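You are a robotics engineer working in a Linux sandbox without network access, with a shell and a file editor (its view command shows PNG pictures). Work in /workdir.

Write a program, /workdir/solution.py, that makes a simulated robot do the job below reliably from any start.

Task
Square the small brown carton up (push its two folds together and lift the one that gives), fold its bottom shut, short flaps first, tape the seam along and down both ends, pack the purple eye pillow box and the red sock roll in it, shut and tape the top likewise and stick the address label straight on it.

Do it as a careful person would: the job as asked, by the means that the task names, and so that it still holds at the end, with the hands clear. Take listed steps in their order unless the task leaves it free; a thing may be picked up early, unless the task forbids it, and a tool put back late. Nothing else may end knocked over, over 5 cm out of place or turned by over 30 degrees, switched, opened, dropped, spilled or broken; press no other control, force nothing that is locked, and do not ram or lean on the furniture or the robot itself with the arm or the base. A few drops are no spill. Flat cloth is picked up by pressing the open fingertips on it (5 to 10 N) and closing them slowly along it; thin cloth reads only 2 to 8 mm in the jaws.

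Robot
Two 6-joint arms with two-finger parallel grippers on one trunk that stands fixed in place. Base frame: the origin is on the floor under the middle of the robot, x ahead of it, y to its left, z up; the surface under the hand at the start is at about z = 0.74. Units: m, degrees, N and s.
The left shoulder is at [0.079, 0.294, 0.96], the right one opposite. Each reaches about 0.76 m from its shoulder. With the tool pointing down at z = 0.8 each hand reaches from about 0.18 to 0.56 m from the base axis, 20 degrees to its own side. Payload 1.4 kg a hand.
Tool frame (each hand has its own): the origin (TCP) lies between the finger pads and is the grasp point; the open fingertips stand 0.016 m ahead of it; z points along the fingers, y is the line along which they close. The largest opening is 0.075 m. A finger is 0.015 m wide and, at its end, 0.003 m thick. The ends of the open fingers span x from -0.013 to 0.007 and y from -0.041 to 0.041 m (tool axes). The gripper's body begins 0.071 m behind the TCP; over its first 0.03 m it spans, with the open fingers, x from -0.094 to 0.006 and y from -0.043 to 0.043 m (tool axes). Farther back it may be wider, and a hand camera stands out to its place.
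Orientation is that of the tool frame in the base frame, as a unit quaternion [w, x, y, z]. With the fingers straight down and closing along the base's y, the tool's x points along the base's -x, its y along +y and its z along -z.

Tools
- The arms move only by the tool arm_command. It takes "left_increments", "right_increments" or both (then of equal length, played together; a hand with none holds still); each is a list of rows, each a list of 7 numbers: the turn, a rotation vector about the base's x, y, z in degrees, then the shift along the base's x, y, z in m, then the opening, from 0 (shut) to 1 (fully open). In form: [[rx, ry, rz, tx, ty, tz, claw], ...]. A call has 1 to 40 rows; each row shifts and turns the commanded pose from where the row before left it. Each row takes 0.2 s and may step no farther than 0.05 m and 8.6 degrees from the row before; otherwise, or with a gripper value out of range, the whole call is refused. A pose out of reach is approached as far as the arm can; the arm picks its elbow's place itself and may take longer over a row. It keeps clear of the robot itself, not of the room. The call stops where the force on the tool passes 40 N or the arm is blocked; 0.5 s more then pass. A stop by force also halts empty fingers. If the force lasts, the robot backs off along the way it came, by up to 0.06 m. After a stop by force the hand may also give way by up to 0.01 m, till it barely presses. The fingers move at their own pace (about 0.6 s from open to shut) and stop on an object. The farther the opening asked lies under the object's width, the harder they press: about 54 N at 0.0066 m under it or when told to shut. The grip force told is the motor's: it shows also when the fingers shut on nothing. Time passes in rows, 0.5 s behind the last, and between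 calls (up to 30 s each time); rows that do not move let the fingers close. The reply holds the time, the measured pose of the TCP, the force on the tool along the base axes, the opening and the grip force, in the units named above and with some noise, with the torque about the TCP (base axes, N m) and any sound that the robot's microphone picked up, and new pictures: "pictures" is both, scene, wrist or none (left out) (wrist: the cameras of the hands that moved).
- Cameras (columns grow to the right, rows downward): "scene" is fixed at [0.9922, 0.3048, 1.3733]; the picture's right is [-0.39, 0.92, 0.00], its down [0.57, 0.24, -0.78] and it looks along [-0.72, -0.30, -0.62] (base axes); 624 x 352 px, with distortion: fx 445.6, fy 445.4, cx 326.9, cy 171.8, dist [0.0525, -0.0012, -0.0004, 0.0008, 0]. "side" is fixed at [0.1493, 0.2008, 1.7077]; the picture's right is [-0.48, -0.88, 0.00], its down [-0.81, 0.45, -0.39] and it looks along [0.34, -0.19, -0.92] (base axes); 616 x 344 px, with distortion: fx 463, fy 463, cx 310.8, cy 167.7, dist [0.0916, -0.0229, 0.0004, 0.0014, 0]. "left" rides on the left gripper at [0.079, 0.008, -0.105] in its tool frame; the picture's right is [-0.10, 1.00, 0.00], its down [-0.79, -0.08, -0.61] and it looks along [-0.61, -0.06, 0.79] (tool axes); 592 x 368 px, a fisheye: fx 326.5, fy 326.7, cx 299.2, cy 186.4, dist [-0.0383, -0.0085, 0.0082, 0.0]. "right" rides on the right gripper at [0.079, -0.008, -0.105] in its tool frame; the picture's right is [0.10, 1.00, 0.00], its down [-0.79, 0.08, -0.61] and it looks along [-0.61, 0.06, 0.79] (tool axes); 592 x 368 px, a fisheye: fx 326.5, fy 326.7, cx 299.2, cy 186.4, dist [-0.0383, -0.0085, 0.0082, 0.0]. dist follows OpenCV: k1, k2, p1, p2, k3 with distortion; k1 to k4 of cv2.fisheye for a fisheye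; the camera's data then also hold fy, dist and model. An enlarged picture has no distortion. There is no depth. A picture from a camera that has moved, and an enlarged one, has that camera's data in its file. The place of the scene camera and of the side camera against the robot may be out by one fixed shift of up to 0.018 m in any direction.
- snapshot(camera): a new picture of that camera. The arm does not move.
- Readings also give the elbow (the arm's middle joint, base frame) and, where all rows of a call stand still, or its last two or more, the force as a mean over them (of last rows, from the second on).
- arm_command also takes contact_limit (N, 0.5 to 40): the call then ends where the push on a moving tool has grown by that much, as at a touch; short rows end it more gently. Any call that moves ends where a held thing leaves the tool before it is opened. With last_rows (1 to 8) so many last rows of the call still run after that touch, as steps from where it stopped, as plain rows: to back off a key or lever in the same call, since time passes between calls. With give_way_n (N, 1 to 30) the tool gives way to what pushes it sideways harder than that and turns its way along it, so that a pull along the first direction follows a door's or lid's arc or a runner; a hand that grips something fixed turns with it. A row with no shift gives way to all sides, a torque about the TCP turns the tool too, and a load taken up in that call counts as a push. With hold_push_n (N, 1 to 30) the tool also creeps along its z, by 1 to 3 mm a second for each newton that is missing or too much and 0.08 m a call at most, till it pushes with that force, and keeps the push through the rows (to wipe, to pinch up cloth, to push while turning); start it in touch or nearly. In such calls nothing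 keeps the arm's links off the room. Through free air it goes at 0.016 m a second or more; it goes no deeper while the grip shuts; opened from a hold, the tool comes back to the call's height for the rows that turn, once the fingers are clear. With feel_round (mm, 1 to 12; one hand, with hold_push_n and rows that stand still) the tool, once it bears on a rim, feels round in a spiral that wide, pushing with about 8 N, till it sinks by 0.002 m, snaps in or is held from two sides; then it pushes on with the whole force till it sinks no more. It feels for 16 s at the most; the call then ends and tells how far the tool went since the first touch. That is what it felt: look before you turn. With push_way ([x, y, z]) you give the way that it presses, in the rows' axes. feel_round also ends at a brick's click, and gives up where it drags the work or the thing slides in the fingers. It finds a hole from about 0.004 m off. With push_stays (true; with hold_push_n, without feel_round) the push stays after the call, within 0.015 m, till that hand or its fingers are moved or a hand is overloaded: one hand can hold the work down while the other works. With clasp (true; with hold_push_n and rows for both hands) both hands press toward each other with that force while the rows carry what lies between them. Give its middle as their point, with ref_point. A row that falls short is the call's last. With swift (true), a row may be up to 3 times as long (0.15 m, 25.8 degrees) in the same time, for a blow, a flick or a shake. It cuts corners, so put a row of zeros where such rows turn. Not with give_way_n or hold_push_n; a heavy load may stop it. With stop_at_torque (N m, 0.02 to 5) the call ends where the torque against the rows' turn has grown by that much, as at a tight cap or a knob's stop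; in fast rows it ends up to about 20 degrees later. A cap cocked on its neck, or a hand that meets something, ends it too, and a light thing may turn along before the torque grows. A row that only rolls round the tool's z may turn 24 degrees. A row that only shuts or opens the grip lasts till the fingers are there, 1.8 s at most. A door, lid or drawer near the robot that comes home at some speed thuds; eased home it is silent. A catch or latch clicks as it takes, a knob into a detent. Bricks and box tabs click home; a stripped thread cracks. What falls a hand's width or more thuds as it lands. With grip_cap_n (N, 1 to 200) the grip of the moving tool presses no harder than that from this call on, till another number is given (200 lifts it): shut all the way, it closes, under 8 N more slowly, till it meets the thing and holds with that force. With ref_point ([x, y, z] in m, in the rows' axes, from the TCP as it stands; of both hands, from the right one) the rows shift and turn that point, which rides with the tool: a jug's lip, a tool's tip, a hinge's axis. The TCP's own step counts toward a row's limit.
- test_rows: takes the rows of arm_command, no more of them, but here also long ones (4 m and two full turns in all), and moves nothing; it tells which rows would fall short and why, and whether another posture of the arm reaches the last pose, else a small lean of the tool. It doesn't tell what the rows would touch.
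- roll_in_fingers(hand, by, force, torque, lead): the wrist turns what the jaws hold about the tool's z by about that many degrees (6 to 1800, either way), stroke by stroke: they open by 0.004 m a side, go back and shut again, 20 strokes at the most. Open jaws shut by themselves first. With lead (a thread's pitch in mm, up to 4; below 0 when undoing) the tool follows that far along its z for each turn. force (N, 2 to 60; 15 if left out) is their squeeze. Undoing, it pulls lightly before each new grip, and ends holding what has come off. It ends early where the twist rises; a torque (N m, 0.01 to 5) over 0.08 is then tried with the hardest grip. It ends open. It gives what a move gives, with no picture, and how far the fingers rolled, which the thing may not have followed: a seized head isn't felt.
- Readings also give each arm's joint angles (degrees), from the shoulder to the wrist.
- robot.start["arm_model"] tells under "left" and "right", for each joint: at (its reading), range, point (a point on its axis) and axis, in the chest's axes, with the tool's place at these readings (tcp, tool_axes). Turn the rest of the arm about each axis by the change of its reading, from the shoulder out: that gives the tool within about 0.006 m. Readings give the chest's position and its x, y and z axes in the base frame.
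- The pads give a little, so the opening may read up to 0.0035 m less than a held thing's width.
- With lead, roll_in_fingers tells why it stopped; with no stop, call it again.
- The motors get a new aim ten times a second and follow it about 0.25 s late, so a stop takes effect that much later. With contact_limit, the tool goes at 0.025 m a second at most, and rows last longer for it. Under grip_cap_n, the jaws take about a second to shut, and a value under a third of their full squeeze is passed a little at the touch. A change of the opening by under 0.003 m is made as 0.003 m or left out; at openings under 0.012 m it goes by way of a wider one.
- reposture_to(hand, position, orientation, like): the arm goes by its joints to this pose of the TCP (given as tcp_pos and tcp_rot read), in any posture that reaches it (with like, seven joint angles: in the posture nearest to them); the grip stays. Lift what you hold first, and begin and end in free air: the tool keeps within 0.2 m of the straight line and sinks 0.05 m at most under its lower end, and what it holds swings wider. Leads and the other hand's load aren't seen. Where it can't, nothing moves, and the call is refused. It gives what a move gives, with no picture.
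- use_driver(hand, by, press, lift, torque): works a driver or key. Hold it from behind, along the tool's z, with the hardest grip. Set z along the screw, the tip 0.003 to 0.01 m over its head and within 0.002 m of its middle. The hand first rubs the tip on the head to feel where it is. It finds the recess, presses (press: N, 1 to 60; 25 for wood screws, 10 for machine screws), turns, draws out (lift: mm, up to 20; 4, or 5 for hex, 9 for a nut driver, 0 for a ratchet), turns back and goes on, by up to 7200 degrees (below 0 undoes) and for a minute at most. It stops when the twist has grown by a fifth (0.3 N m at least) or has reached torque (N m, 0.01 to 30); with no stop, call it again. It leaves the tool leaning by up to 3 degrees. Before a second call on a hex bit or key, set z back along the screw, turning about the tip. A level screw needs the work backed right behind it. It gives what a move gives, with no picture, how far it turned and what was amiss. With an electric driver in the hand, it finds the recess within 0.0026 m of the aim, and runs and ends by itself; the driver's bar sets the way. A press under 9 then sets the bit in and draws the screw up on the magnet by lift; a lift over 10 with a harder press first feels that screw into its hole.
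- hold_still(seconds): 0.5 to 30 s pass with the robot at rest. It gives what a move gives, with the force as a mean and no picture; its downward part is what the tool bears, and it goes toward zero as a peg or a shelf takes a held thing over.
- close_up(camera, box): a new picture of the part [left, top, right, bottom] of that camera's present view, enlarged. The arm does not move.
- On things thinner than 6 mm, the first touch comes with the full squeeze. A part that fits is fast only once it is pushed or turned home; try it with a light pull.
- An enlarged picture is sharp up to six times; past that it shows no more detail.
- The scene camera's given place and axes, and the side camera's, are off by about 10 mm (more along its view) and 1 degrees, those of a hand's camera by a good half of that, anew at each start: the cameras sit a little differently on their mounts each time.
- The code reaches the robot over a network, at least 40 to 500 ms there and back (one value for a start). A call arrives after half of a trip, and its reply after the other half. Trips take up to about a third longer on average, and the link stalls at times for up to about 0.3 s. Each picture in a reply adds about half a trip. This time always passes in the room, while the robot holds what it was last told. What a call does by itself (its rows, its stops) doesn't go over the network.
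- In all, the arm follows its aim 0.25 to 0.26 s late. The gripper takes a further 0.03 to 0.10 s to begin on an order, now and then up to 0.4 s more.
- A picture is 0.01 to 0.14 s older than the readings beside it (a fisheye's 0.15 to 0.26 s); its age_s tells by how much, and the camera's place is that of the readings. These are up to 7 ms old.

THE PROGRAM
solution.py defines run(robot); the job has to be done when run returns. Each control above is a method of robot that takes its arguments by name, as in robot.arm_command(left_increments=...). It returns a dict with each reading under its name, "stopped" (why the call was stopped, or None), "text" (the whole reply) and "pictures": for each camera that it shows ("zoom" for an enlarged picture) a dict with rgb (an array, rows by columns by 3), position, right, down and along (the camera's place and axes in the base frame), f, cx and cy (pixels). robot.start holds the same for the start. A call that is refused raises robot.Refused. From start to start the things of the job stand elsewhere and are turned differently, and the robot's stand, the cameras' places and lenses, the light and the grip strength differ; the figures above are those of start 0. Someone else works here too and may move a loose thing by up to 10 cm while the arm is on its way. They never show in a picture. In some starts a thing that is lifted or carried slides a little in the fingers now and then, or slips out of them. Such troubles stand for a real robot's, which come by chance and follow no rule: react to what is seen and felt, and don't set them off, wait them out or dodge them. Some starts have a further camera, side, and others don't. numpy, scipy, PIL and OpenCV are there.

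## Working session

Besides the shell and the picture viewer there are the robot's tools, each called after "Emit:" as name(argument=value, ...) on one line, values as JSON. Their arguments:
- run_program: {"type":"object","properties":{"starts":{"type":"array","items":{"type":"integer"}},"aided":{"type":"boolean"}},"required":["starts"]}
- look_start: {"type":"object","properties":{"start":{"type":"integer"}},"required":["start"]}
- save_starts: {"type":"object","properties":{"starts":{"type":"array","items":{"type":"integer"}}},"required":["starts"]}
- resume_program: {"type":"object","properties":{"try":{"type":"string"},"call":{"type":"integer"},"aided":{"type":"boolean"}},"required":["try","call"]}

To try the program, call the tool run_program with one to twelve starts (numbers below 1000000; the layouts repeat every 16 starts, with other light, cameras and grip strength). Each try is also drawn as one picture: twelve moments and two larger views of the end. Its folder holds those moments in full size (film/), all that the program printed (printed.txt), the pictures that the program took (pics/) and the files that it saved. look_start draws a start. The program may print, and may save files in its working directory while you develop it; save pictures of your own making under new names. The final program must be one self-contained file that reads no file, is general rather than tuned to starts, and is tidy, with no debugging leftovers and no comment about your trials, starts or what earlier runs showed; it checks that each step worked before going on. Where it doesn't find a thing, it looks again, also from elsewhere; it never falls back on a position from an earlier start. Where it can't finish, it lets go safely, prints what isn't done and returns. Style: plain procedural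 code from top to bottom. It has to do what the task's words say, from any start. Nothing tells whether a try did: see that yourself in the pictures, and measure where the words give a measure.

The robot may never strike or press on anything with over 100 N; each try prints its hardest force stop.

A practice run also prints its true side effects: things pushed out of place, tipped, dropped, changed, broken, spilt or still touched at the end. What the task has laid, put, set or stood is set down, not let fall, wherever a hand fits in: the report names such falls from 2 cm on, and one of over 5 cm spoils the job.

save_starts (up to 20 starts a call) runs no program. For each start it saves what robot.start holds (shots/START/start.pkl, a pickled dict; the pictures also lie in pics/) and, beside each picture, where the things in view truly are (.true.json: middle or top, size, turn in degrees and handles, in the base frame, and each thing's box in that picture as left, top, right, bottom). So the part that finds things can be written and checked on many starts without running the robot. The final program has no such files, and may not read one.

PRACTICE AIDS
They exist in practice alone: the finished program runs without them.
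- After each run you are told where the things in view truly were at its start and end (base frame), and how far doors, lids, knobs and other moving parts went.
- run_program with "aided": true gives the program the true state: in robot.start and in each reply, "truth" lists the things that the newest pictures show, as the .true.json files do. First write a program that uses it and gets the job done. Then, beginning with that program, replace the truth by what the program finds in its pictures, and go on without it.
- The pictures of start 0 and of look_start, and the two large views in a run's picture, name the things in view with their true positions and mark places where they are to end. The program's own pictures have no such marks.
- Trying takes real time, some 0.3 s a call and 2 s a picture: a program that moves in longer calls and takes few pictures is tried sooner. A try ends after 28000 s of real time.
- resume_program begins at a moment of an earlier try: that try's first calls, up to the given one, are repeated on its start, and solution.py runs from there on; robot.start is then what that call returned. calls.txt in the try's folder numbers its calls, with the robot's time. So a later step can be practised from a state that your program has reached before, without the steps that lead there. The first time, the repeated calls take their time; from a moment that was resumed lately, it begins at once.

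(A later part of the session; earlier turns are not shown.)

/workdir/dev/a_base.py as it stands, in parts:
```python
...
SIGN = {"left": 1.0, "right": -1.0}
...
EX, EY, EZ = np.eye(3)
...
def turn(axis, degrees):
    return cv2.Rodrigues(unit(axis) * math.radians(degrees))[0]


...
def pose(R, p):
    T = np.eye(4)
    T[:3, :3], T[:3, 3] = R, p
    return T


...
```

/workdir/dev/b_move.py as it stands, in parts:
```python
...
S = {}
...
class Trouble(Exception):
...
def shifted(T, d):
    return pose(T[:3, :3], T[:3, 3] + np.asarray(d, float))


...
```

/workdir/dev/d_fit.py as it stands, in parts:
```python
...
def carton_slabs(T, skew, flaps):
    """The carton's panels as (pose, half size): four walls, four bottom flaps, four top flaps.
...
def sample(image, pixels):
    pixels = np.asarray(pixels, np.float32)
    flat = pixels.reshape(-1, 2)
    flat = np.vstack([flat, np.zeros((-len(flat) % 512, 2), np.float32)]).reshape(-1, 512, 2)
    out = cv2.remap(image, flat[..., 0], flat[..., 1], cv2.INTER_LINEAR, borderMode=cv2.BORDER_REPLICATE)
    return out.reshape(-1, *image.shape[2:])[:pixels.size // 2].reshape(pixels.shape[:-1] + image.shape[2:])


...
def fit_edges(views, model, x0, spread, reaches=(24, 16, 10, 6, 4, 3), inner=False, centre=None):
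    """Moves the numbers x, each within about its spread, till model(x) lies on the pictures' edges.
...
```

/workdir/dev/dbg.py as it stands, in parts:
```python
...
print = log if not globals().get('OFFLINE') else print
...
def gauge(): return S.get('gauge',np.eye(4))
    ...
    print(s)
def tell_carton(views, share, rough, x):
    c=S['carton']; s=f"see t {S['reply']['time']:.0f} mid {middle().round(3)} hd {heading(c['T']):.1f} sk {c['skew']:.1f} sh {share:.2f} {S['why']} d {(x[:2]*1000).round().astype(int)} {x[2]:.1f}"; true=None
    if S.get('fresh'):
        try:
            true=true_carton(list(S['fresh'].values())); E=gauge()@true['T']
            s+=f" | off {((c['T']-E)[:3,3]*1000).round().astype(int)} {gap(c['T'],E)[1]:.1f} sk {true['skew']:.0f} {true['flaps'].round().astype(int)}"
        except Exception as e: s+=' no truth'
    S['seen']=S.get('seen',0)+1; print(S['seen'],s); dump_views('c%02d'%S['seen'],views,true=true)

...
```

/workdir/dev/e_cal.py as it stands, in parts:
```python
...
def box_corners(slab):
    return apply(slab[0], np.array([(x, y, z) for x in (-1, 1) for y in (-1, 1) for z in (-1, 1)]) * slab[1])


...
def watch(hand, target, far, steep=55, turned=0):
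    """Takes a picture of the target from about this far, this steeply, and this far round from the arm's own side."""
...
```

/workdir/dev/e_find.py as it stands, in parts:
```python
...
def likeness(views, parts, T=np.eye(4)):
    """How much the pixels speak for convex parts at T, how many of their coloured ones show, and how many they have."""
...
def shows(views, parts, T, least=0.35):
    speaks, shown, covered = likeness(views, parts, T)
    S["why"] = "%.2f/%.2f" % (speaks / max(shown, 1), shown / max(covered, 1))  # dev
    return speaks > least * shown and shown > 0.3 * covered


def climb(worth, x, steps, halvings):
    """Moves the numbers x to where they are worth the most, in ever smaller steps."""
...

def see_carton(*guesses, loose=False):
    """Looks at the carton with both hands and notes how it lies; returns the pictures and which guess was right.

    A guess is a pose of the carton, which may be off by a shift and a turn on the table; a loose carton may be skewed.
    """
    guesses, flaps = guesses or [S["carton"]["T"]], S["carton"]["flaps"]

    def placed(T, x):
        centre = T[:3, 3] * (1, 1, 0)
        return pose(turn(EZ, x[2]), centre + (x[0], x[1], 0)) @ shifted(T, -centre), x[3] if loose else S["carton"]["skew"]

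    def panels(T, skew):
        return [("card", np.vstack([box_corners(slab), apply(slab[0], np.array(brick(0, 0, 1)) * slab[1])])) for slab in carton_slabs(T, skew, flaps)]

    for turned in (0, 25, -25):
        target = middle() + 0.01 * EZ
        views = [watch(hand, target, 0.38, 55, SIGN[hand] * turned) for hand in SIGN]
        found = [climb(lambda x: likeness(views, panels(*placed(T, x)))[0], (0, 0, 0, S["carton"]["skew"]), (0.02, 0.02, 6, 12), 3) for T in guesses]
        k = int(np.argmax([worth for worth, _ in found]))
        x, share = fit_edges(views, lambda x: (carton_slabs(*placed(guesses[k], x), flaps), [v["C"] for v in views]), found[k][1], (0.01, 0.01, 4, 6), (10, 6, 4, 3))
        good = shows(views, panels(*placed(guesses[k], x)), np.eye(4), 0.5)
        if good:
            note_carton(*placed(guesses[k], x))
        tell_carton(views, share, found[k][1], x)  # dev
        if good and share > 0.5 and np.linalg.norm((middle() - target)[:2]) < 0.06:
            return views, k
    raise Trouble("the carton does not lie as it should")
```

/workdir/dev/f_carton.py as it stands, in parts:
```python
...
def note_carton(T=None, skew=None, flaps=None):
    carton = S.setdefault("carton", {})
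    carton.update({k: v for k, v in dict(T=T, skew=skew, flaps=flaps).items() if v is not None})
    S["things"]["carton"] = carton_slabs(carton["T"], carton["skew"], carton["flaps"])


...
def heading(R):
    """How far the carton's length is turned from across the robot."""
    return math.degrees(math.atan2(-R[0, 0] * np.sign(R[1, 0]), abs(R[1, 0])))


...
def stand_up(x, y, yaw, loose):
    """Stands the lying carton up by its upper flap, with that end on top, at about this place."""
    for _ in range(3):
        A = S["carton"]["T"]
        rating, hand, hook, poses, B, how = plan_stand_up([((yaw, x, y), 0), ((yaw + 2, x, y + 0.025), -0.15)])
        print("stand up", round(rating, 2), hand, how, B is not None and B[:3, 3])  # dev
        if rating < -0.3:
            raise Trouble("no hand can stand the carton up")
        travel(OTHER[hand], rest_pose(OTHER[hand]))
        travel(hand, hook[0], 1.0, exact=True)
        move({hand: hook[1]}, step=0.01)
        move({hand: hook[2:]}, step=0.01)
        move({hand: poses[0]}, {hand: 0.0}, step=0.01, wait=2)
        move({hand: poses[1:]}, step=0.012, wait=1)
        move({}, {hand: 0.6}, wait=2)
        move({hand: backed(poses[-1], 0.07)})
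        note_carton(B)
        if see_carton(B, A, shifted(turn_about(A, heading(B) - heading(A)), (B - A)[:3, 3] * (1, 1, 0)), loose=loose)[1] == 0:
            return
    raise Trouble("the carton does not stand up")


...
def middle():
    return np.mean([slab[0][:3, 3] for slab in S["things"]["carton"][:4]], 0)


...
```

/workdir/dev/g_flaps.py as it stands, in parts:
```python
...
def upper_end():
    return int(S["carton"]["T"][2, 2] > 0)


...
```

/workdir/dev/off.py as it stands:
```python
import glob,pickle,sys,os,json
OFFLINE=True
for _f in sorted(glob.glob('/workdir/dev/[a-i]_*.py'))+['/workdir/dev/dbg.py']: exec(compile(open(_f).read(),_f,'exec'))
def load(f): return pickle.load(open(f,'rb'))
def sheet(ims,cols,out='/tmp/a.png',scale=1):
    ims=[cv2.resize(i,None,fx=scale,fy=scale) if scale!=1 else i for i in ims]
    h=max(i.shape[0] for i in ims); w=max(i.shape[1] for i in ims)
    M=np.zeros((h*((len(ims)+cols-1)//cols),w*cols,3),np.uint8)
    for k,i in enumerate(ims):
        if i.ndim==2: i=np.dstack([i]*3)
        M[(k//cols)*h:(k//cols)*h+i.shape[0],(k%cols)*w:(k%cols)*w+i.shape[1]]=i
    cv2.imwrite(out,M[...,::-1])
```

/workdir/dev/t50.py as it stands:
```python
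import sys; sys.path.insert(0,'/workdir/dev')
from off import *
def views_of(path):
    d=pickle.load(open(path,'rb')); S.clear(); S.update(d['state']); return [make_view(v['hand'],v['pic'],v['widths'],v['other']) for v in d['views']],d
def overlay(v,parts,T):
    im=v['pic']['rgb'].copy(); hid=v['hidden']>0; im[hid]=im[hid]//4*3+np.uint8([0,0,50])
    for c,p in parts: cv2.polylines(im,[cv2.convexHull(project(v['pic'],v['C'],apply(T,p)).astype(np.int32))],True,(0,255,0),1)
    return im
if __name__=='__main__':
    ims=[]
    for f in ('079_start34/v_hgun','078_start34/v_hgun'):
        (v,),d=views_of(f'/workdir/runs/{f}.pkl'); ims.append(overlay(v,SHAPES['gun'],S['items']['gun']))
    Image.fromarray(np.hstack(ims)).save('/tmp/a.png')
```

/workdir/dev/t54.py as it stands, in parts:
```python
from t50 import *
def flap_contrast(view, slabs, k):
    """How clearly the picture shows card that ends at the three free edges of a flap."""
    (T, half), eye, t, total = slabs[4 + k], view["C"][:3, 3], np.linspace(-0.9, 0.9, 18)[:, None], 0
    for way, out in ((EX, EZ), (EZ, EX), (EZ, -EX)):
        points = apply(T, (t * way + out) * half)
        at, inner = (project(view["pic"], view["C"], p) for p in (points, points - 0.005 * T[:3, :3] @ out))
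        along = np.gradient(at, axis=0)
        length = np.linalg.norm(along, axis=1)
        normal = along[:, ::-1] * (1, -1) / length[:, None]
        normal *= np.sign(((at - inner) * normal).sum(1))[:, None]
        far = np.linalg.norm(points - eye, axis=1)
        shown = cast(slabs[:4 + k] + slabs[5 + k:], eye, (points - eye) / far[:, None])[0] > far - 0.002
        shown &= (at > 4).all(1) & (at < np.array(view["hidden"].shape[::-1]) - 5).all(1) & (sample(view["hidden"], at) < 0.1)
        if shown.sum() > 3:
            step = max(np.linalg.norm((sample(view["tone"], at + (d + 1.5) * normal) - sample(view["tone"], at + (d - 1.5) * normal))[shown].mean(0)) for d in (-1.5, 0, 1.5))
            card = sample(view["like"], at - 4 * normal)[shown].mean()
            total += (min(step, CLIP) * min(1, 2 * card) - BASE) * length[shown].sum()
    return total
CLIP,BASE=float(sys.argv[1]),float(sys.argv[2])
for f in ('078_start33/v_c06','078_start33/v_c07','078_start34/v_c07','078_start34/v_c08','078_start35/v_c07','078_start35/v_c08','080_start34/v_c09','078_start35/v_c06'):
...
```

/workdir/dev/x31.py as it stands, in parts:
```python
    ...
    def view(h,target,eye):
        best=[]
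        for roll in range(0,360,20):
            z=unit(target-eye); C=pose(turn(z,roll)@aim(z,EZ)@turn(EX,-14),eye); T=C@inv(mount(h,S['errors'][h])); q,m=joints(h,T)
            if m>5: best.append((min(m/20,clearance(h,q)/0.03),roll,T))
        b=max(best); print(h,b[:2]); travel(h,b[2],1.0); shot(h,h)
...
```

```bash
cd /workdir && python3 - <<'E'
t=open('dev/t54.py').read(); fc=t[t.index('def flap_contrast'):t.index('CLIP,BASE')].replace('CLIP','0.5').replace('BASE','0.1')
fc=fc.replace('''            step = max(np.linalg.norm((sample(view["tone"], at + (d + 1.5) * normal) - sample(view["tone"], at + (d - 1.5) * normal))[shown].mean(0)) for d in (-1.5, 0, 1.5))
''','''            tones = np.array([sample(view["tone"], at + d * normal)[shown].mean(0) for d in (-3, -1.5, 0, 1.5, 3)])
            step = np.linalg.norm(tones[2:] - tones[:-2], axis=1).max()
''')
p='dev/e_find.py'; s=open(p).read()
a=s.index('def see_carton')
s=s[:a]+fc+'''

def fit_carton(views, guesses, loose, free):
    """The guess that suits the pictures best, the carton's pose, skew and flaps, and whether they show it clearly."""
    skew, flaps = S["carton"]["skew"], S["carton"]["flaps"].copy()

    def placed(T, x):
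        centre = T[:3, 3] * (1, 1, 0)
        return pose(turn(EZ, x[2]), centre + (x[0], x[1], 0)) @ shifted(T, -centre), x[3] if loose else skew, flaps

    def panels(T, x):
        return [("card", box_corners(slab)) for slab in carton_slabs(*placed(T, x))]

    def contrast(k, angle):
        flaps[k] = angle
        slabs = carton_slabs(*placed(guesses[best], x))
        return sum(flap_contrast(view, slabs, k) for view in views)

    found = [climb(lambda x: likeness(views, panels(T, x))[0], (0, 0, 0, skew), (0.02, 0.02, 6, 12), 3) for T in guesses]
    best = int(np.argmax([worth for worth, _ in found]))
    x = found[best][1]
    for reaches in ((10, 6, 4), (6, 4, 3)):
        for k in free:
            flaps[k] = max(range(-6, 136 if k % 2 else 94, 3), key=lambda angle: contrast(k, angle))
        x, share = fit_edges(views, lambda x: (carton_slabs(*placed(guesses[best], x)), [v["C"] for v in views]), x, (0.01, 0.01, 4, 6), reaches, INNER)
    S["share"] = share  # dev
    return best, placed(guesses[best], x), shows(views, panels(guesses[best], x), np.eye(4), 0.5) * share


def see_carton(*guesses, loose=False, free=()):
    """Looks at the carton with both hands and notes how it lies; returns which guess was right.

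    A guess is a pose of the carton, which may be off by a shift and a turn on the table.
    A loose carton may be skewed, and the free flaps may stand at any angle.
    """
    for turned in (0, 25, -25, 10):
        target = middle() + 0.01 * EZ
        S["views"] = [watch(hand, target, 0.38, 55, SIGN[hand] * turned) for hand in SIGN]
        best, state, clear = fit_carton(S["views"], guesses or [S["carton"]["T"]], loose, free)
        if clear > 0.25:
            note_carton(*state)
        tell_carton(S["views"], clear, target)  # dev
        if clear > 0.5 and np.linalg.norm((middle() - target)[:2]) < 0.06:
            return best
    raise Trouble("the carton does not lie as it should")
INNER = False
'''
open(p,'w').write(s)
p='dev/f_carton.py'; s=open(p).read()
s=s.replace("loose=loose)[1] == 0","loose=loose) == 0"); open(p,'w').write(s)
p='dev/dbg.py'; s=open(p).read()
s=s.replace("def tell_carton(views, share, rough, x):","def tell_carton(views, share, target):").replace(" {S['why']} d {(x[:2]*1000).round().astype(int)} {x[2]:.1f}\""," {c['flaps'][4*upper_end():][:4].astype(int)}\"")
s=s.replace("{((c['T']-E)[:3,3]*1000).round().astype(int)}","{((middle()-np.mean([b[0][:3,3] for b in carton_slabs(E,true['skew'],true['flaps'])[:4]],0))*1000).round().astype(int)}").replace("{true['flaps'].round().astype(int)}","{true['flaps'][4*upper_end():][:4].round().astype(int)}")
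open(p,'w').write(s)
E
cat > dev/t55.py <<'E'
from t50 import *
import off
for f,free in (('078_start33/v_c06',(1,3)),('078_start33/v_c07',(0,2)),('078_start34/v_c06',()),('078_start34/v_c07',(1,3)),('078_start34/v_c08',(0,2)),('078_start35/v_c07',(1,3)),('078_start35/v_c08',(0,2)),('080_start34/v_c10',(0,2)),('078_start35/v_c06',()),('078_start33/v_c04',())):
    views,d=views_of(f'/workdir/runs/{f}.pkl'); c=S['carton']; tr=d['true']; E=gauge()@tr['T']; mid=lambda T,sk:np.mean([b[0][:3,3] for b in carton_slabs(T,sk,np.zeros(8))[:4]],0); s=f[9:]
    for inner in (False,True):
        off.INNER=inner; t=time.time()
        b,(T,sk,fl),cl=fit_carton(views,[shifted(c['T'],(0.01,-0.01,0))],True,free)
        s+=f" | {((mid(T,sk)-mid(E,tr['skew']))[:2]*1000).round()} {heading(T)-heading(E):.1f} sk {sk-tr['skew']:.0f} {(fl-tr['flaps'])[list(free)].round()} {cl:.2f}"
    print(s,round(time.time()-t,1))
E
python3 dev/t55.py
```

```text
33/v_c06 | [-1.  2.] 0.0 sk 0 [-5. -2.] 0.69 | [-5. -1.] 2.5 sk -2 [-5. -2.] 0.53 0.9
33/v_c07 | [-1.  1.] 0.6 sk 1 [ 5. -0.] 0.70 | [-1.  0.] 0.9 sk 1 [ 5. -0.] 0.69 0.7
34/v_c06 | [2. 0.] 3.0 sk -3 [] 0.66 | [2. 1.] 3.1 sk -2 [] 0.65 0.3
34/v_c07 | [2. 0.] 1.5 sk 0 [-4. -1.] 0.80 | [2. 0.] 1.3 sk 0 [-4. -1.] 0.81 0.9
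34/v_c08 | [-2. -4.] -0.7 sk 1 [ 1. -0.] 0.71 | [-1. -4.] -0.8 sk 1 [ 1. -0.] 0.72 0.7
35/v_c07 | [1. 0.] 0.9 sk 1 [-3. -0.] 0.75 | [1. 1.] 1.0 sk 1 [-3. -3.] 0.74 0.9
35/v_c08 | [-0. -2.] -0.1 sk -0 [-2. -1.] 0.77 | [-0. -2.] -0.1 sk -0 [-2. -1.] 0.79 0.7
34/v_c10 | [-2. -4.] 0.2 sk 0 [-0. -2.] 0.66 | [-1. -4.] -0.2 sk 0 [-0. -2.] 0.64 0.8
35/v_c06 | [ 2. -1.] -0.4 sk -1 [] 0.89 | [ 2. -1.] -0.4 sk -1 [] 0.88 0.2
33/v_c04 | [-2.  1.] 1.3 sk -0 [] 0.70 | [0. 0.] -0.4 sk -1 [] 0.69 0.2
```

```bash
cd /workdir && sed -i 's/, reaches, INNER)/, reaches)/; /^INNER = False/d' dev/e_find.py && sed -n 14,90p dev/h_pack.py; cat dev/h_label.py; grep -l "label_grip" dev/x*.py; grep -l "roll_over" dev/x*.py
```

```text
def skin(parts):
    """Points on the edges of convex parts."""
    t = np.linspace(0, 1, 6)[:, None, None]
    pairs = [np.array(list(itertools.combinations(p, 2))) for p in parts]
    return np.unique(np.vstack([(p[:, 0] * t + p[:, 1] * (1 - t)).reshape(-1, 3) for p in pairs]).round(3), axis=0)


def room_inside(points):
    """How far points, in the seam's frame, keep from the walls and the upright flaps."""
    inside = np.minimum(LENGTH / 2 - np.abs(points[:, 0]), WIDTH / 2 - np.abs(points[:, 1]))
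    return np.maximum(inside, points[:, 2] - FLAP).min()


def plan_pack(hand, name, side):
    """The grip on a thing, in its frame, and the hand's poses from its place in the carton up and out."""
    A, F, size = S["items"][name], seam(), SIZES[name]
    shell = skin(gripper_parts(size[1] + 0.01))
    options = []
    for end, tilt, offset, lean in itertools.product((1, -1), range(-30, 31, 5), np.arange(-0.04, 0.041, 0.008), (10, 15)):
        K = at_tip(turn(EY, tilt) @ aim(-EZ, EX), (offset, 0, -0.002), vec(0, 0, 0.016))
        rise = size[2] / 2 + size[1] / 2 * math.sin(math.radians(lean)) - HEIGHT + BOARD
        B = pose(turn(EX, side * lean) @ turn(EZ, 90 - 90 * end), (-0.034, side * 0.032, rise))
        free = room_inside(apply(B @ K, shell))
        if free > 0:
            grips = [(min(joints(hand, shifted(G @ K, z * EZ))[1] for z in (0, 0.05)), G) for G in (A, turn_about(A, 180))]
            margin, G = max(grips, key=lambda g: g[0])
            rating = min(free / 0.012, (min(margin, joints(hand, F @ B @ K)[1]) - 4) / 10)
            options.append((rating - abs(offset) * 4 - lean / 100, G, K, B))
    best = (0, None, None, None)
    for rating, G, K, B in sorted(options, key=lambda o: -o[0])[:6]:
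        points, way = np.vstack([apply(K, shell), skin([box_corners((np.eye(4), size / 2))])]), [B]
        for _ in range(8):
            steps = []
            for d in itertools.product((0, -1, 1), repeat=4):
                T = pose(rot(np.radians((3 * d[0], 3 * d[1], 0))) @ way[-1][:3, :3], way[-1][:3, 3] + (0.007 * d[2], 0.005 * d[3], 0.024))
                fit = min(room_inside(apply(T, points)) / 0.012, (joints(hand, F @ T @ K)[1] - 4) / 10, 1.3)
                steps.append((fit - 0.02 * np.abs(d).sum(), T))
            fit, T = max(steps, key=lambda s: s[0])
            rating, way = min(rating, fit), way + [T]
        if ease(hand, [G @ K, shifted(G @ K, 0.05 * EZ)], ("table", "arm", name)) > 0:
            best = max(best, (rating, G, K, [F @ T @ K for T in way]), key=lambda b: b[0])
    return best


def pack(hand, name, side):
    """Lays a thing lengthwise in the carton, to one side and towards its far end."""
    rating, G, K, way = plan_pack(hand, name, side)
    print("pack", name, rating, K[:3, 2:].T, [(apply(inv(seam()), T[:3, 3]) * 1000).round().tolist() for T in way])
    travel(OTHER[hand], rest_pose(OTHER[hand]))
    travel(hand, shifted(G @ K, 0.05 * EZ), 1.0, exact=True)
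    move({hand: G @ K}, step=0.01)
    settle({hand: G @ K})
    move({}, {hand: 0.0}, wait=6, grip_cap_n=12)
    say("grip", hand)
    width = S["reply"][hand + "_grip_width"]
    S["things"].pop(name)
    S["load"][hand] = np.array([np.r_[apply(inv(K), (x, 0, 0)), 0.03] for x in (-0.042, -0.014, 0.014, 0.042)])
    move({hand: shifted(G @ K, 0.05 * EZ)})
    say("up", hand)
    travel(hand, way[-1], exact=True)
    zoom(name + "0", "scene", seam()[:3, 3] + 0.08 * EZ, 0.16)
    for T in way[-2::-1]:
        mend([hand], 0.7)
        move({hand: T}, step=0.01)
        say("", hand)
    tell("in"); print(truth(name if name != "sock" else "sock roll"))
    zoom(name + "1", "scene", seam()[:3, 3] + 0.08 * EZ, 0.16)
    move({}, {hand: (width + 0.008) / 0.075}, wait=3, grip_cap_n=200)
    S["load"][hand] = None
    move({hand: way[1:]}, step=0.012)
    tell("out"); print(truth(name if name != "sock" else "sock roll"))
    travel(hand, rest_pose(hand))
    zoom(name + "2", "side", seam()[:3, 3], 0.16)


# ---------------------------------------------------------------- the label
# The label's frame has x from its free end to its far end and z up.

def label_grip(L, pitch, roll, along, up):
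    return L @ at_tip(aim(turn(EY, pitch) @ EX, roll * EY), (along, 0, up), vec(0, 0, 0.016))


def lay_label(roll):
    """Lays the held label on a long flap, far end first, and presses it on with the other hand."""
    F, best = seam(), (-0.5, None, None, None)
    S["claw"].update(left=0.0, right=0.0)
    load, S["load"]["left"] = S["load"]["left"], None
    for side, pitch in itertools.product((1, -1), (24, 30, 36)):
        D = F @ pose(turn(EZ, 180), (0, side * 0.036, 0))
        way = [label_grip(D, pitch, roll, 0.057 - 0.098 * math.cos(a), 0.098 * math.sin(a)) for a in np.radians((pitch + 14, 28, 20, 13, 7))]
        way = [shifted(way[0], 0.03 * EZ)] + way
        left = arm_balls("left", joints("left", way[-1])[0])
        for lean, toward, spin in itertools.product((15, 30), range(-150, 1, 30), range(0, 360, 45)):
            R = D[:3, :3] @ turn(EZ, toward) @ turn(EY, lean) @ turn(EZ, spin) @ aim(-EZ, EX)
            poses = [at_tip(R, apply(D, (x, 0, 0))) for x in (0.045, 0)]
            rating = min(ease("left", way[::5], ("carton", "arm")), ease("right", poses, ("carton", "arm")))
            if rating > best[0]:
                rating = min(rating, apart(left, arm_balls("right", joints("right", poses[1])[0])) / 0.02, 0.8) - pitch / 200 - lean / 300
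                best = max(best, (rating, D, way, R), key=lambda b: b[0])
    rating, D, way, R = best
    print("label", rating, D[:3, 3], R[:, 2])

    def press(x, y, force, rise=0.0):
        push("right", -force * EZ)
        move({"right": at_tip(R, apply(D, (x, y, rise)), vec(0, 0, 0.016))}, step=0.012)
        lab((x, y, force), D)

    S["load"]["left"] = load
    travel("left", way[0], exact=True)
    S["load"]["left"] = None
    for T in way[1:]:
        mend(["left"], 0.8)
        move({"left": T}, step=0.008)
        lab("lay", D)
    zoom(0, "scene", D[:3, 3], 0.1)
    travel("right", at_tip(R, apply(D, (0.04, 0, 0.03))), 0.0, exact=True)
    for stage in ((0.04, 0, 0), (0.04, 0, 6), (0.04, 0, 0, 0.008), (0.005, 0, 0, 0.008), (0.005, 0, 0), (0.005, 0, 8)):
        press(*stage)
    zoom(1, "scene", D[:3, 3], 0.1)
    move({"left": shifted(way[-1], 0.004 * EZ)}, {"left": 0.15}, wait=2)
    lab("open", D)
    zoom(2, "scene", D[:3, 3], 0.1)
    move({"left": shifted(way[-1], 0.006 * EZ - 0.04 * D[:3, 0])}, step=0.005)
    lab("back", D)
    zoom(3, "scene", D[:3, 3], 0.1)
    travel("left", rest_pose("left"))
    for x in (-0.02, -0.045):
        press(x, 0, 6)
    press(-0.045, 0, 0, 0.03)
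    zoom(4, "scene", D[:3, 3], 0.1)
dev/x32.py
```

```bash
cd /workdir && cat dev/x32.py; grep -l "lay_label" dev/x*.py; for f in $(grep -l "lay_label" dev/x*.py | tail -1) $(grep -l " pack(" dev/x*.py | tail -1) $(grep -l "plan_stand_up\|stand_up" dev/x3*.py | tail -1); do echo "# $f"; cut -c1-220 $f; done
```

```text
def run(robot):
    load_state(robot,'056_start0/parked'); cam0('scene'); cam0('side'); see_carton(); c=S['carton']['T'][:3,3]
    travel('left',rest_pose('left'))
    swivel(-3); see_carton(); print(heading(S['carton']['T'])); zoom(0,'scene',c,0.25); save_state('swivelled')
    roll_over(0.16); see_carton(); zoom(1,'scene',c,0.25); save_state('tipped')
    stand_up([((52,0.43,-0.05),0),((45,0.43,-0.05),-0.2)]); see_carton(); zoom(2,'scene',c,0.25); save_state()
dev/x42.py
# dev/x42.py
def run(robot):
    load_state(robot,'069_start0/state'); cam0('scene'); cam0('side'); note_carton(**tell('c'))
    S['load']['left']=np.array([(x,-0.01*k,z,0.025) for k,z in enumerate((0.03,0.065,0.1)) for x in (-0.02,0.02)])
    lay_label(-1); travel('right',rest_pose('right')); zoom(5,'side',seam()[:3,3],0.13); zoom(6,'scene',seam()[:3,3],0.13); save_state()
# dev/x34.py
def run(robot):
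    load_state(robot,'058_start0/state'); cam0('scene'); cam0('side'); see_carton()
    S['items']={n:pose(turn(EZ,t['yaw']+90),t['centre']) for n,t in (('box',truth('pillow box')),('sock',truth('sock roll')))}
    pack('left','box',1); see_carton(); S['things'].pop('box',None)
    pack('right','sock',-1); see_carton(); S['things'].pop('box',None); S['things'].pop('sock',None)
    print(truth('pillow box'),truth('sock roll'))
    save_state()
# dev/x32.py
def run(robot):
    load_state(robot,'056_start0/parked'); cam0('scene'); cam0('side'); see_carton(); c=S['carton']['T'][:3,3]
    travel('left',rest_pose('left'))
    swivel(-3); see_carton(); print(heading(S['carton']['T'])); zoom(0,'scene',c,0.25); save_state('swivelled')
    roll_over(0.16); see_carton(); zoom(1,'scene',c,0.25); save_state('tipped')
    stand_up([((52,0.43,-0.05),0),((45,0.43,-0.05),-0.2)]); see_carton(); zoom(2,'scene',c,0.25); save_state()
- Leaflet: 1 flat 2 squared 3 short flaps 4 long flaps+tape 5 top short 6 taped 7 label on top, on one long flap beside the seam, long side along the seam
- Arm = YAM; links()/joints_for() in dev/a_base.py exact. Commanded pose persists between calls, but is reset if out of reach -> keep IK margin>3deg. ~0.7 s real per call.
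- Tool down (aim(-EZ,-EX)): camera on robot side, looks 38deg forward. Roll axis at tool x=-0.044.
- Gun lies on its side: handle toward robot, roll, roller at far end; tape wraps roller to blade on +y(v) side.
--
```

```bash
cd /workdir && cut -c1-250 dev/x41.py; grep -h "label " runs/071_start0/log.txt | head -2; tail -4 runs/071_start0/log.txt | cut -c1-200; grep -h "^pack" runs/06*_start0/log.txt | cut -c1-120 | tail -2; grep -h "^roll\|^stand" runs/05[78]_start0/log.txt | cut -c1-150
```

```text
def lab(tag):
    true_carton(); t=truth('address label'); r=S['reply']
    print(tag,r['time'],t and {k:v for k,v in t.items() if k not in('name','box')},'tip',tip('left'),r['left_grip_width'],r['left_wrist_force'])
def run(robot):
    load_state(robot,'066_start0/state'); take_stock(SIGN); cam0('scene'); cam0('side'); F=seam()
    L=pose(np.eye(3),(0.52,0.305,0.815)); S['things'].pop('label',None)
    T=L@at_tip(aim(turn(EY,35)@EX,-EY),(-0.043,0,0),vec(0,0,0.016))
    travel('left',backed(T,0.04),0.5,exact=True); shot(0,'left')
    move({'left':T},step=0.008); settle({'left':T}); shot(1,'left'); lab('at')
    move({}, {'left':0.0},wait=4); shot(2,'left'); lab('shut')
    for k,d in enumerate(((-0.01,0,0.005),(-0.02,0,0.02),(-0.03,0,0.045),(-0.04,0,0.09))):
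        move({'left':shifted(T,d)},step=0.005); shot(3+k,'left'); lab(k)
    zoom(8,'scene',L[:3,3]+(-0.04,0,0.05),0.12); save_state()
label 0.63 [ 0.4127 -0.1282  0.8447] [ 0.2371 -0.1037 -0.9659]
(-0.02, 0, 6) (array([-0.,  0.,  1.]), 0.6, 0, [0.845, 0.847]) [[-511.0, 193.0, 121.0], [-8.0, -3.0, -1.0]] C [-1.  1. -0.]
(-0.045, 0, 6) (array([-10.,  -1.,   1.]), -0.4, 0, [0.845, 0.847]) [[-511.0, 193.0, 121.0], [-30.0, -4.0, -1.0]] C [-8.  9. -0.]
(-0.045, 0, 0) (array([-11.,  -1.,   1.]), -0.4, 0, [0.845, 0.847]) [[-511.0, 193.0, 121.0], [-42.0, -1.0, 28.0]] C [-8.  9. -0.]
STATE state time 1060.6
pack box 0.2365576188713168 [[-0.2588  0.     -0.9659]
pack sock 0.24816827720286408 [[-0.1736  0.     -0.9848]
stand up 0.2050866037470721 right (15, -1, -0.035, 18) -38.0 [ 0.43   -0.05    0.7925]
roll 0.35531086699175884 [[12.0, 40.0, -80.0, 0.44], [16.0, 60.0, -20.0, 0.35]]
stand up 0.9417789096399747 left (30, -1, 0, 26) 52.0 [ 0.43   -0.05    0.7925]
```

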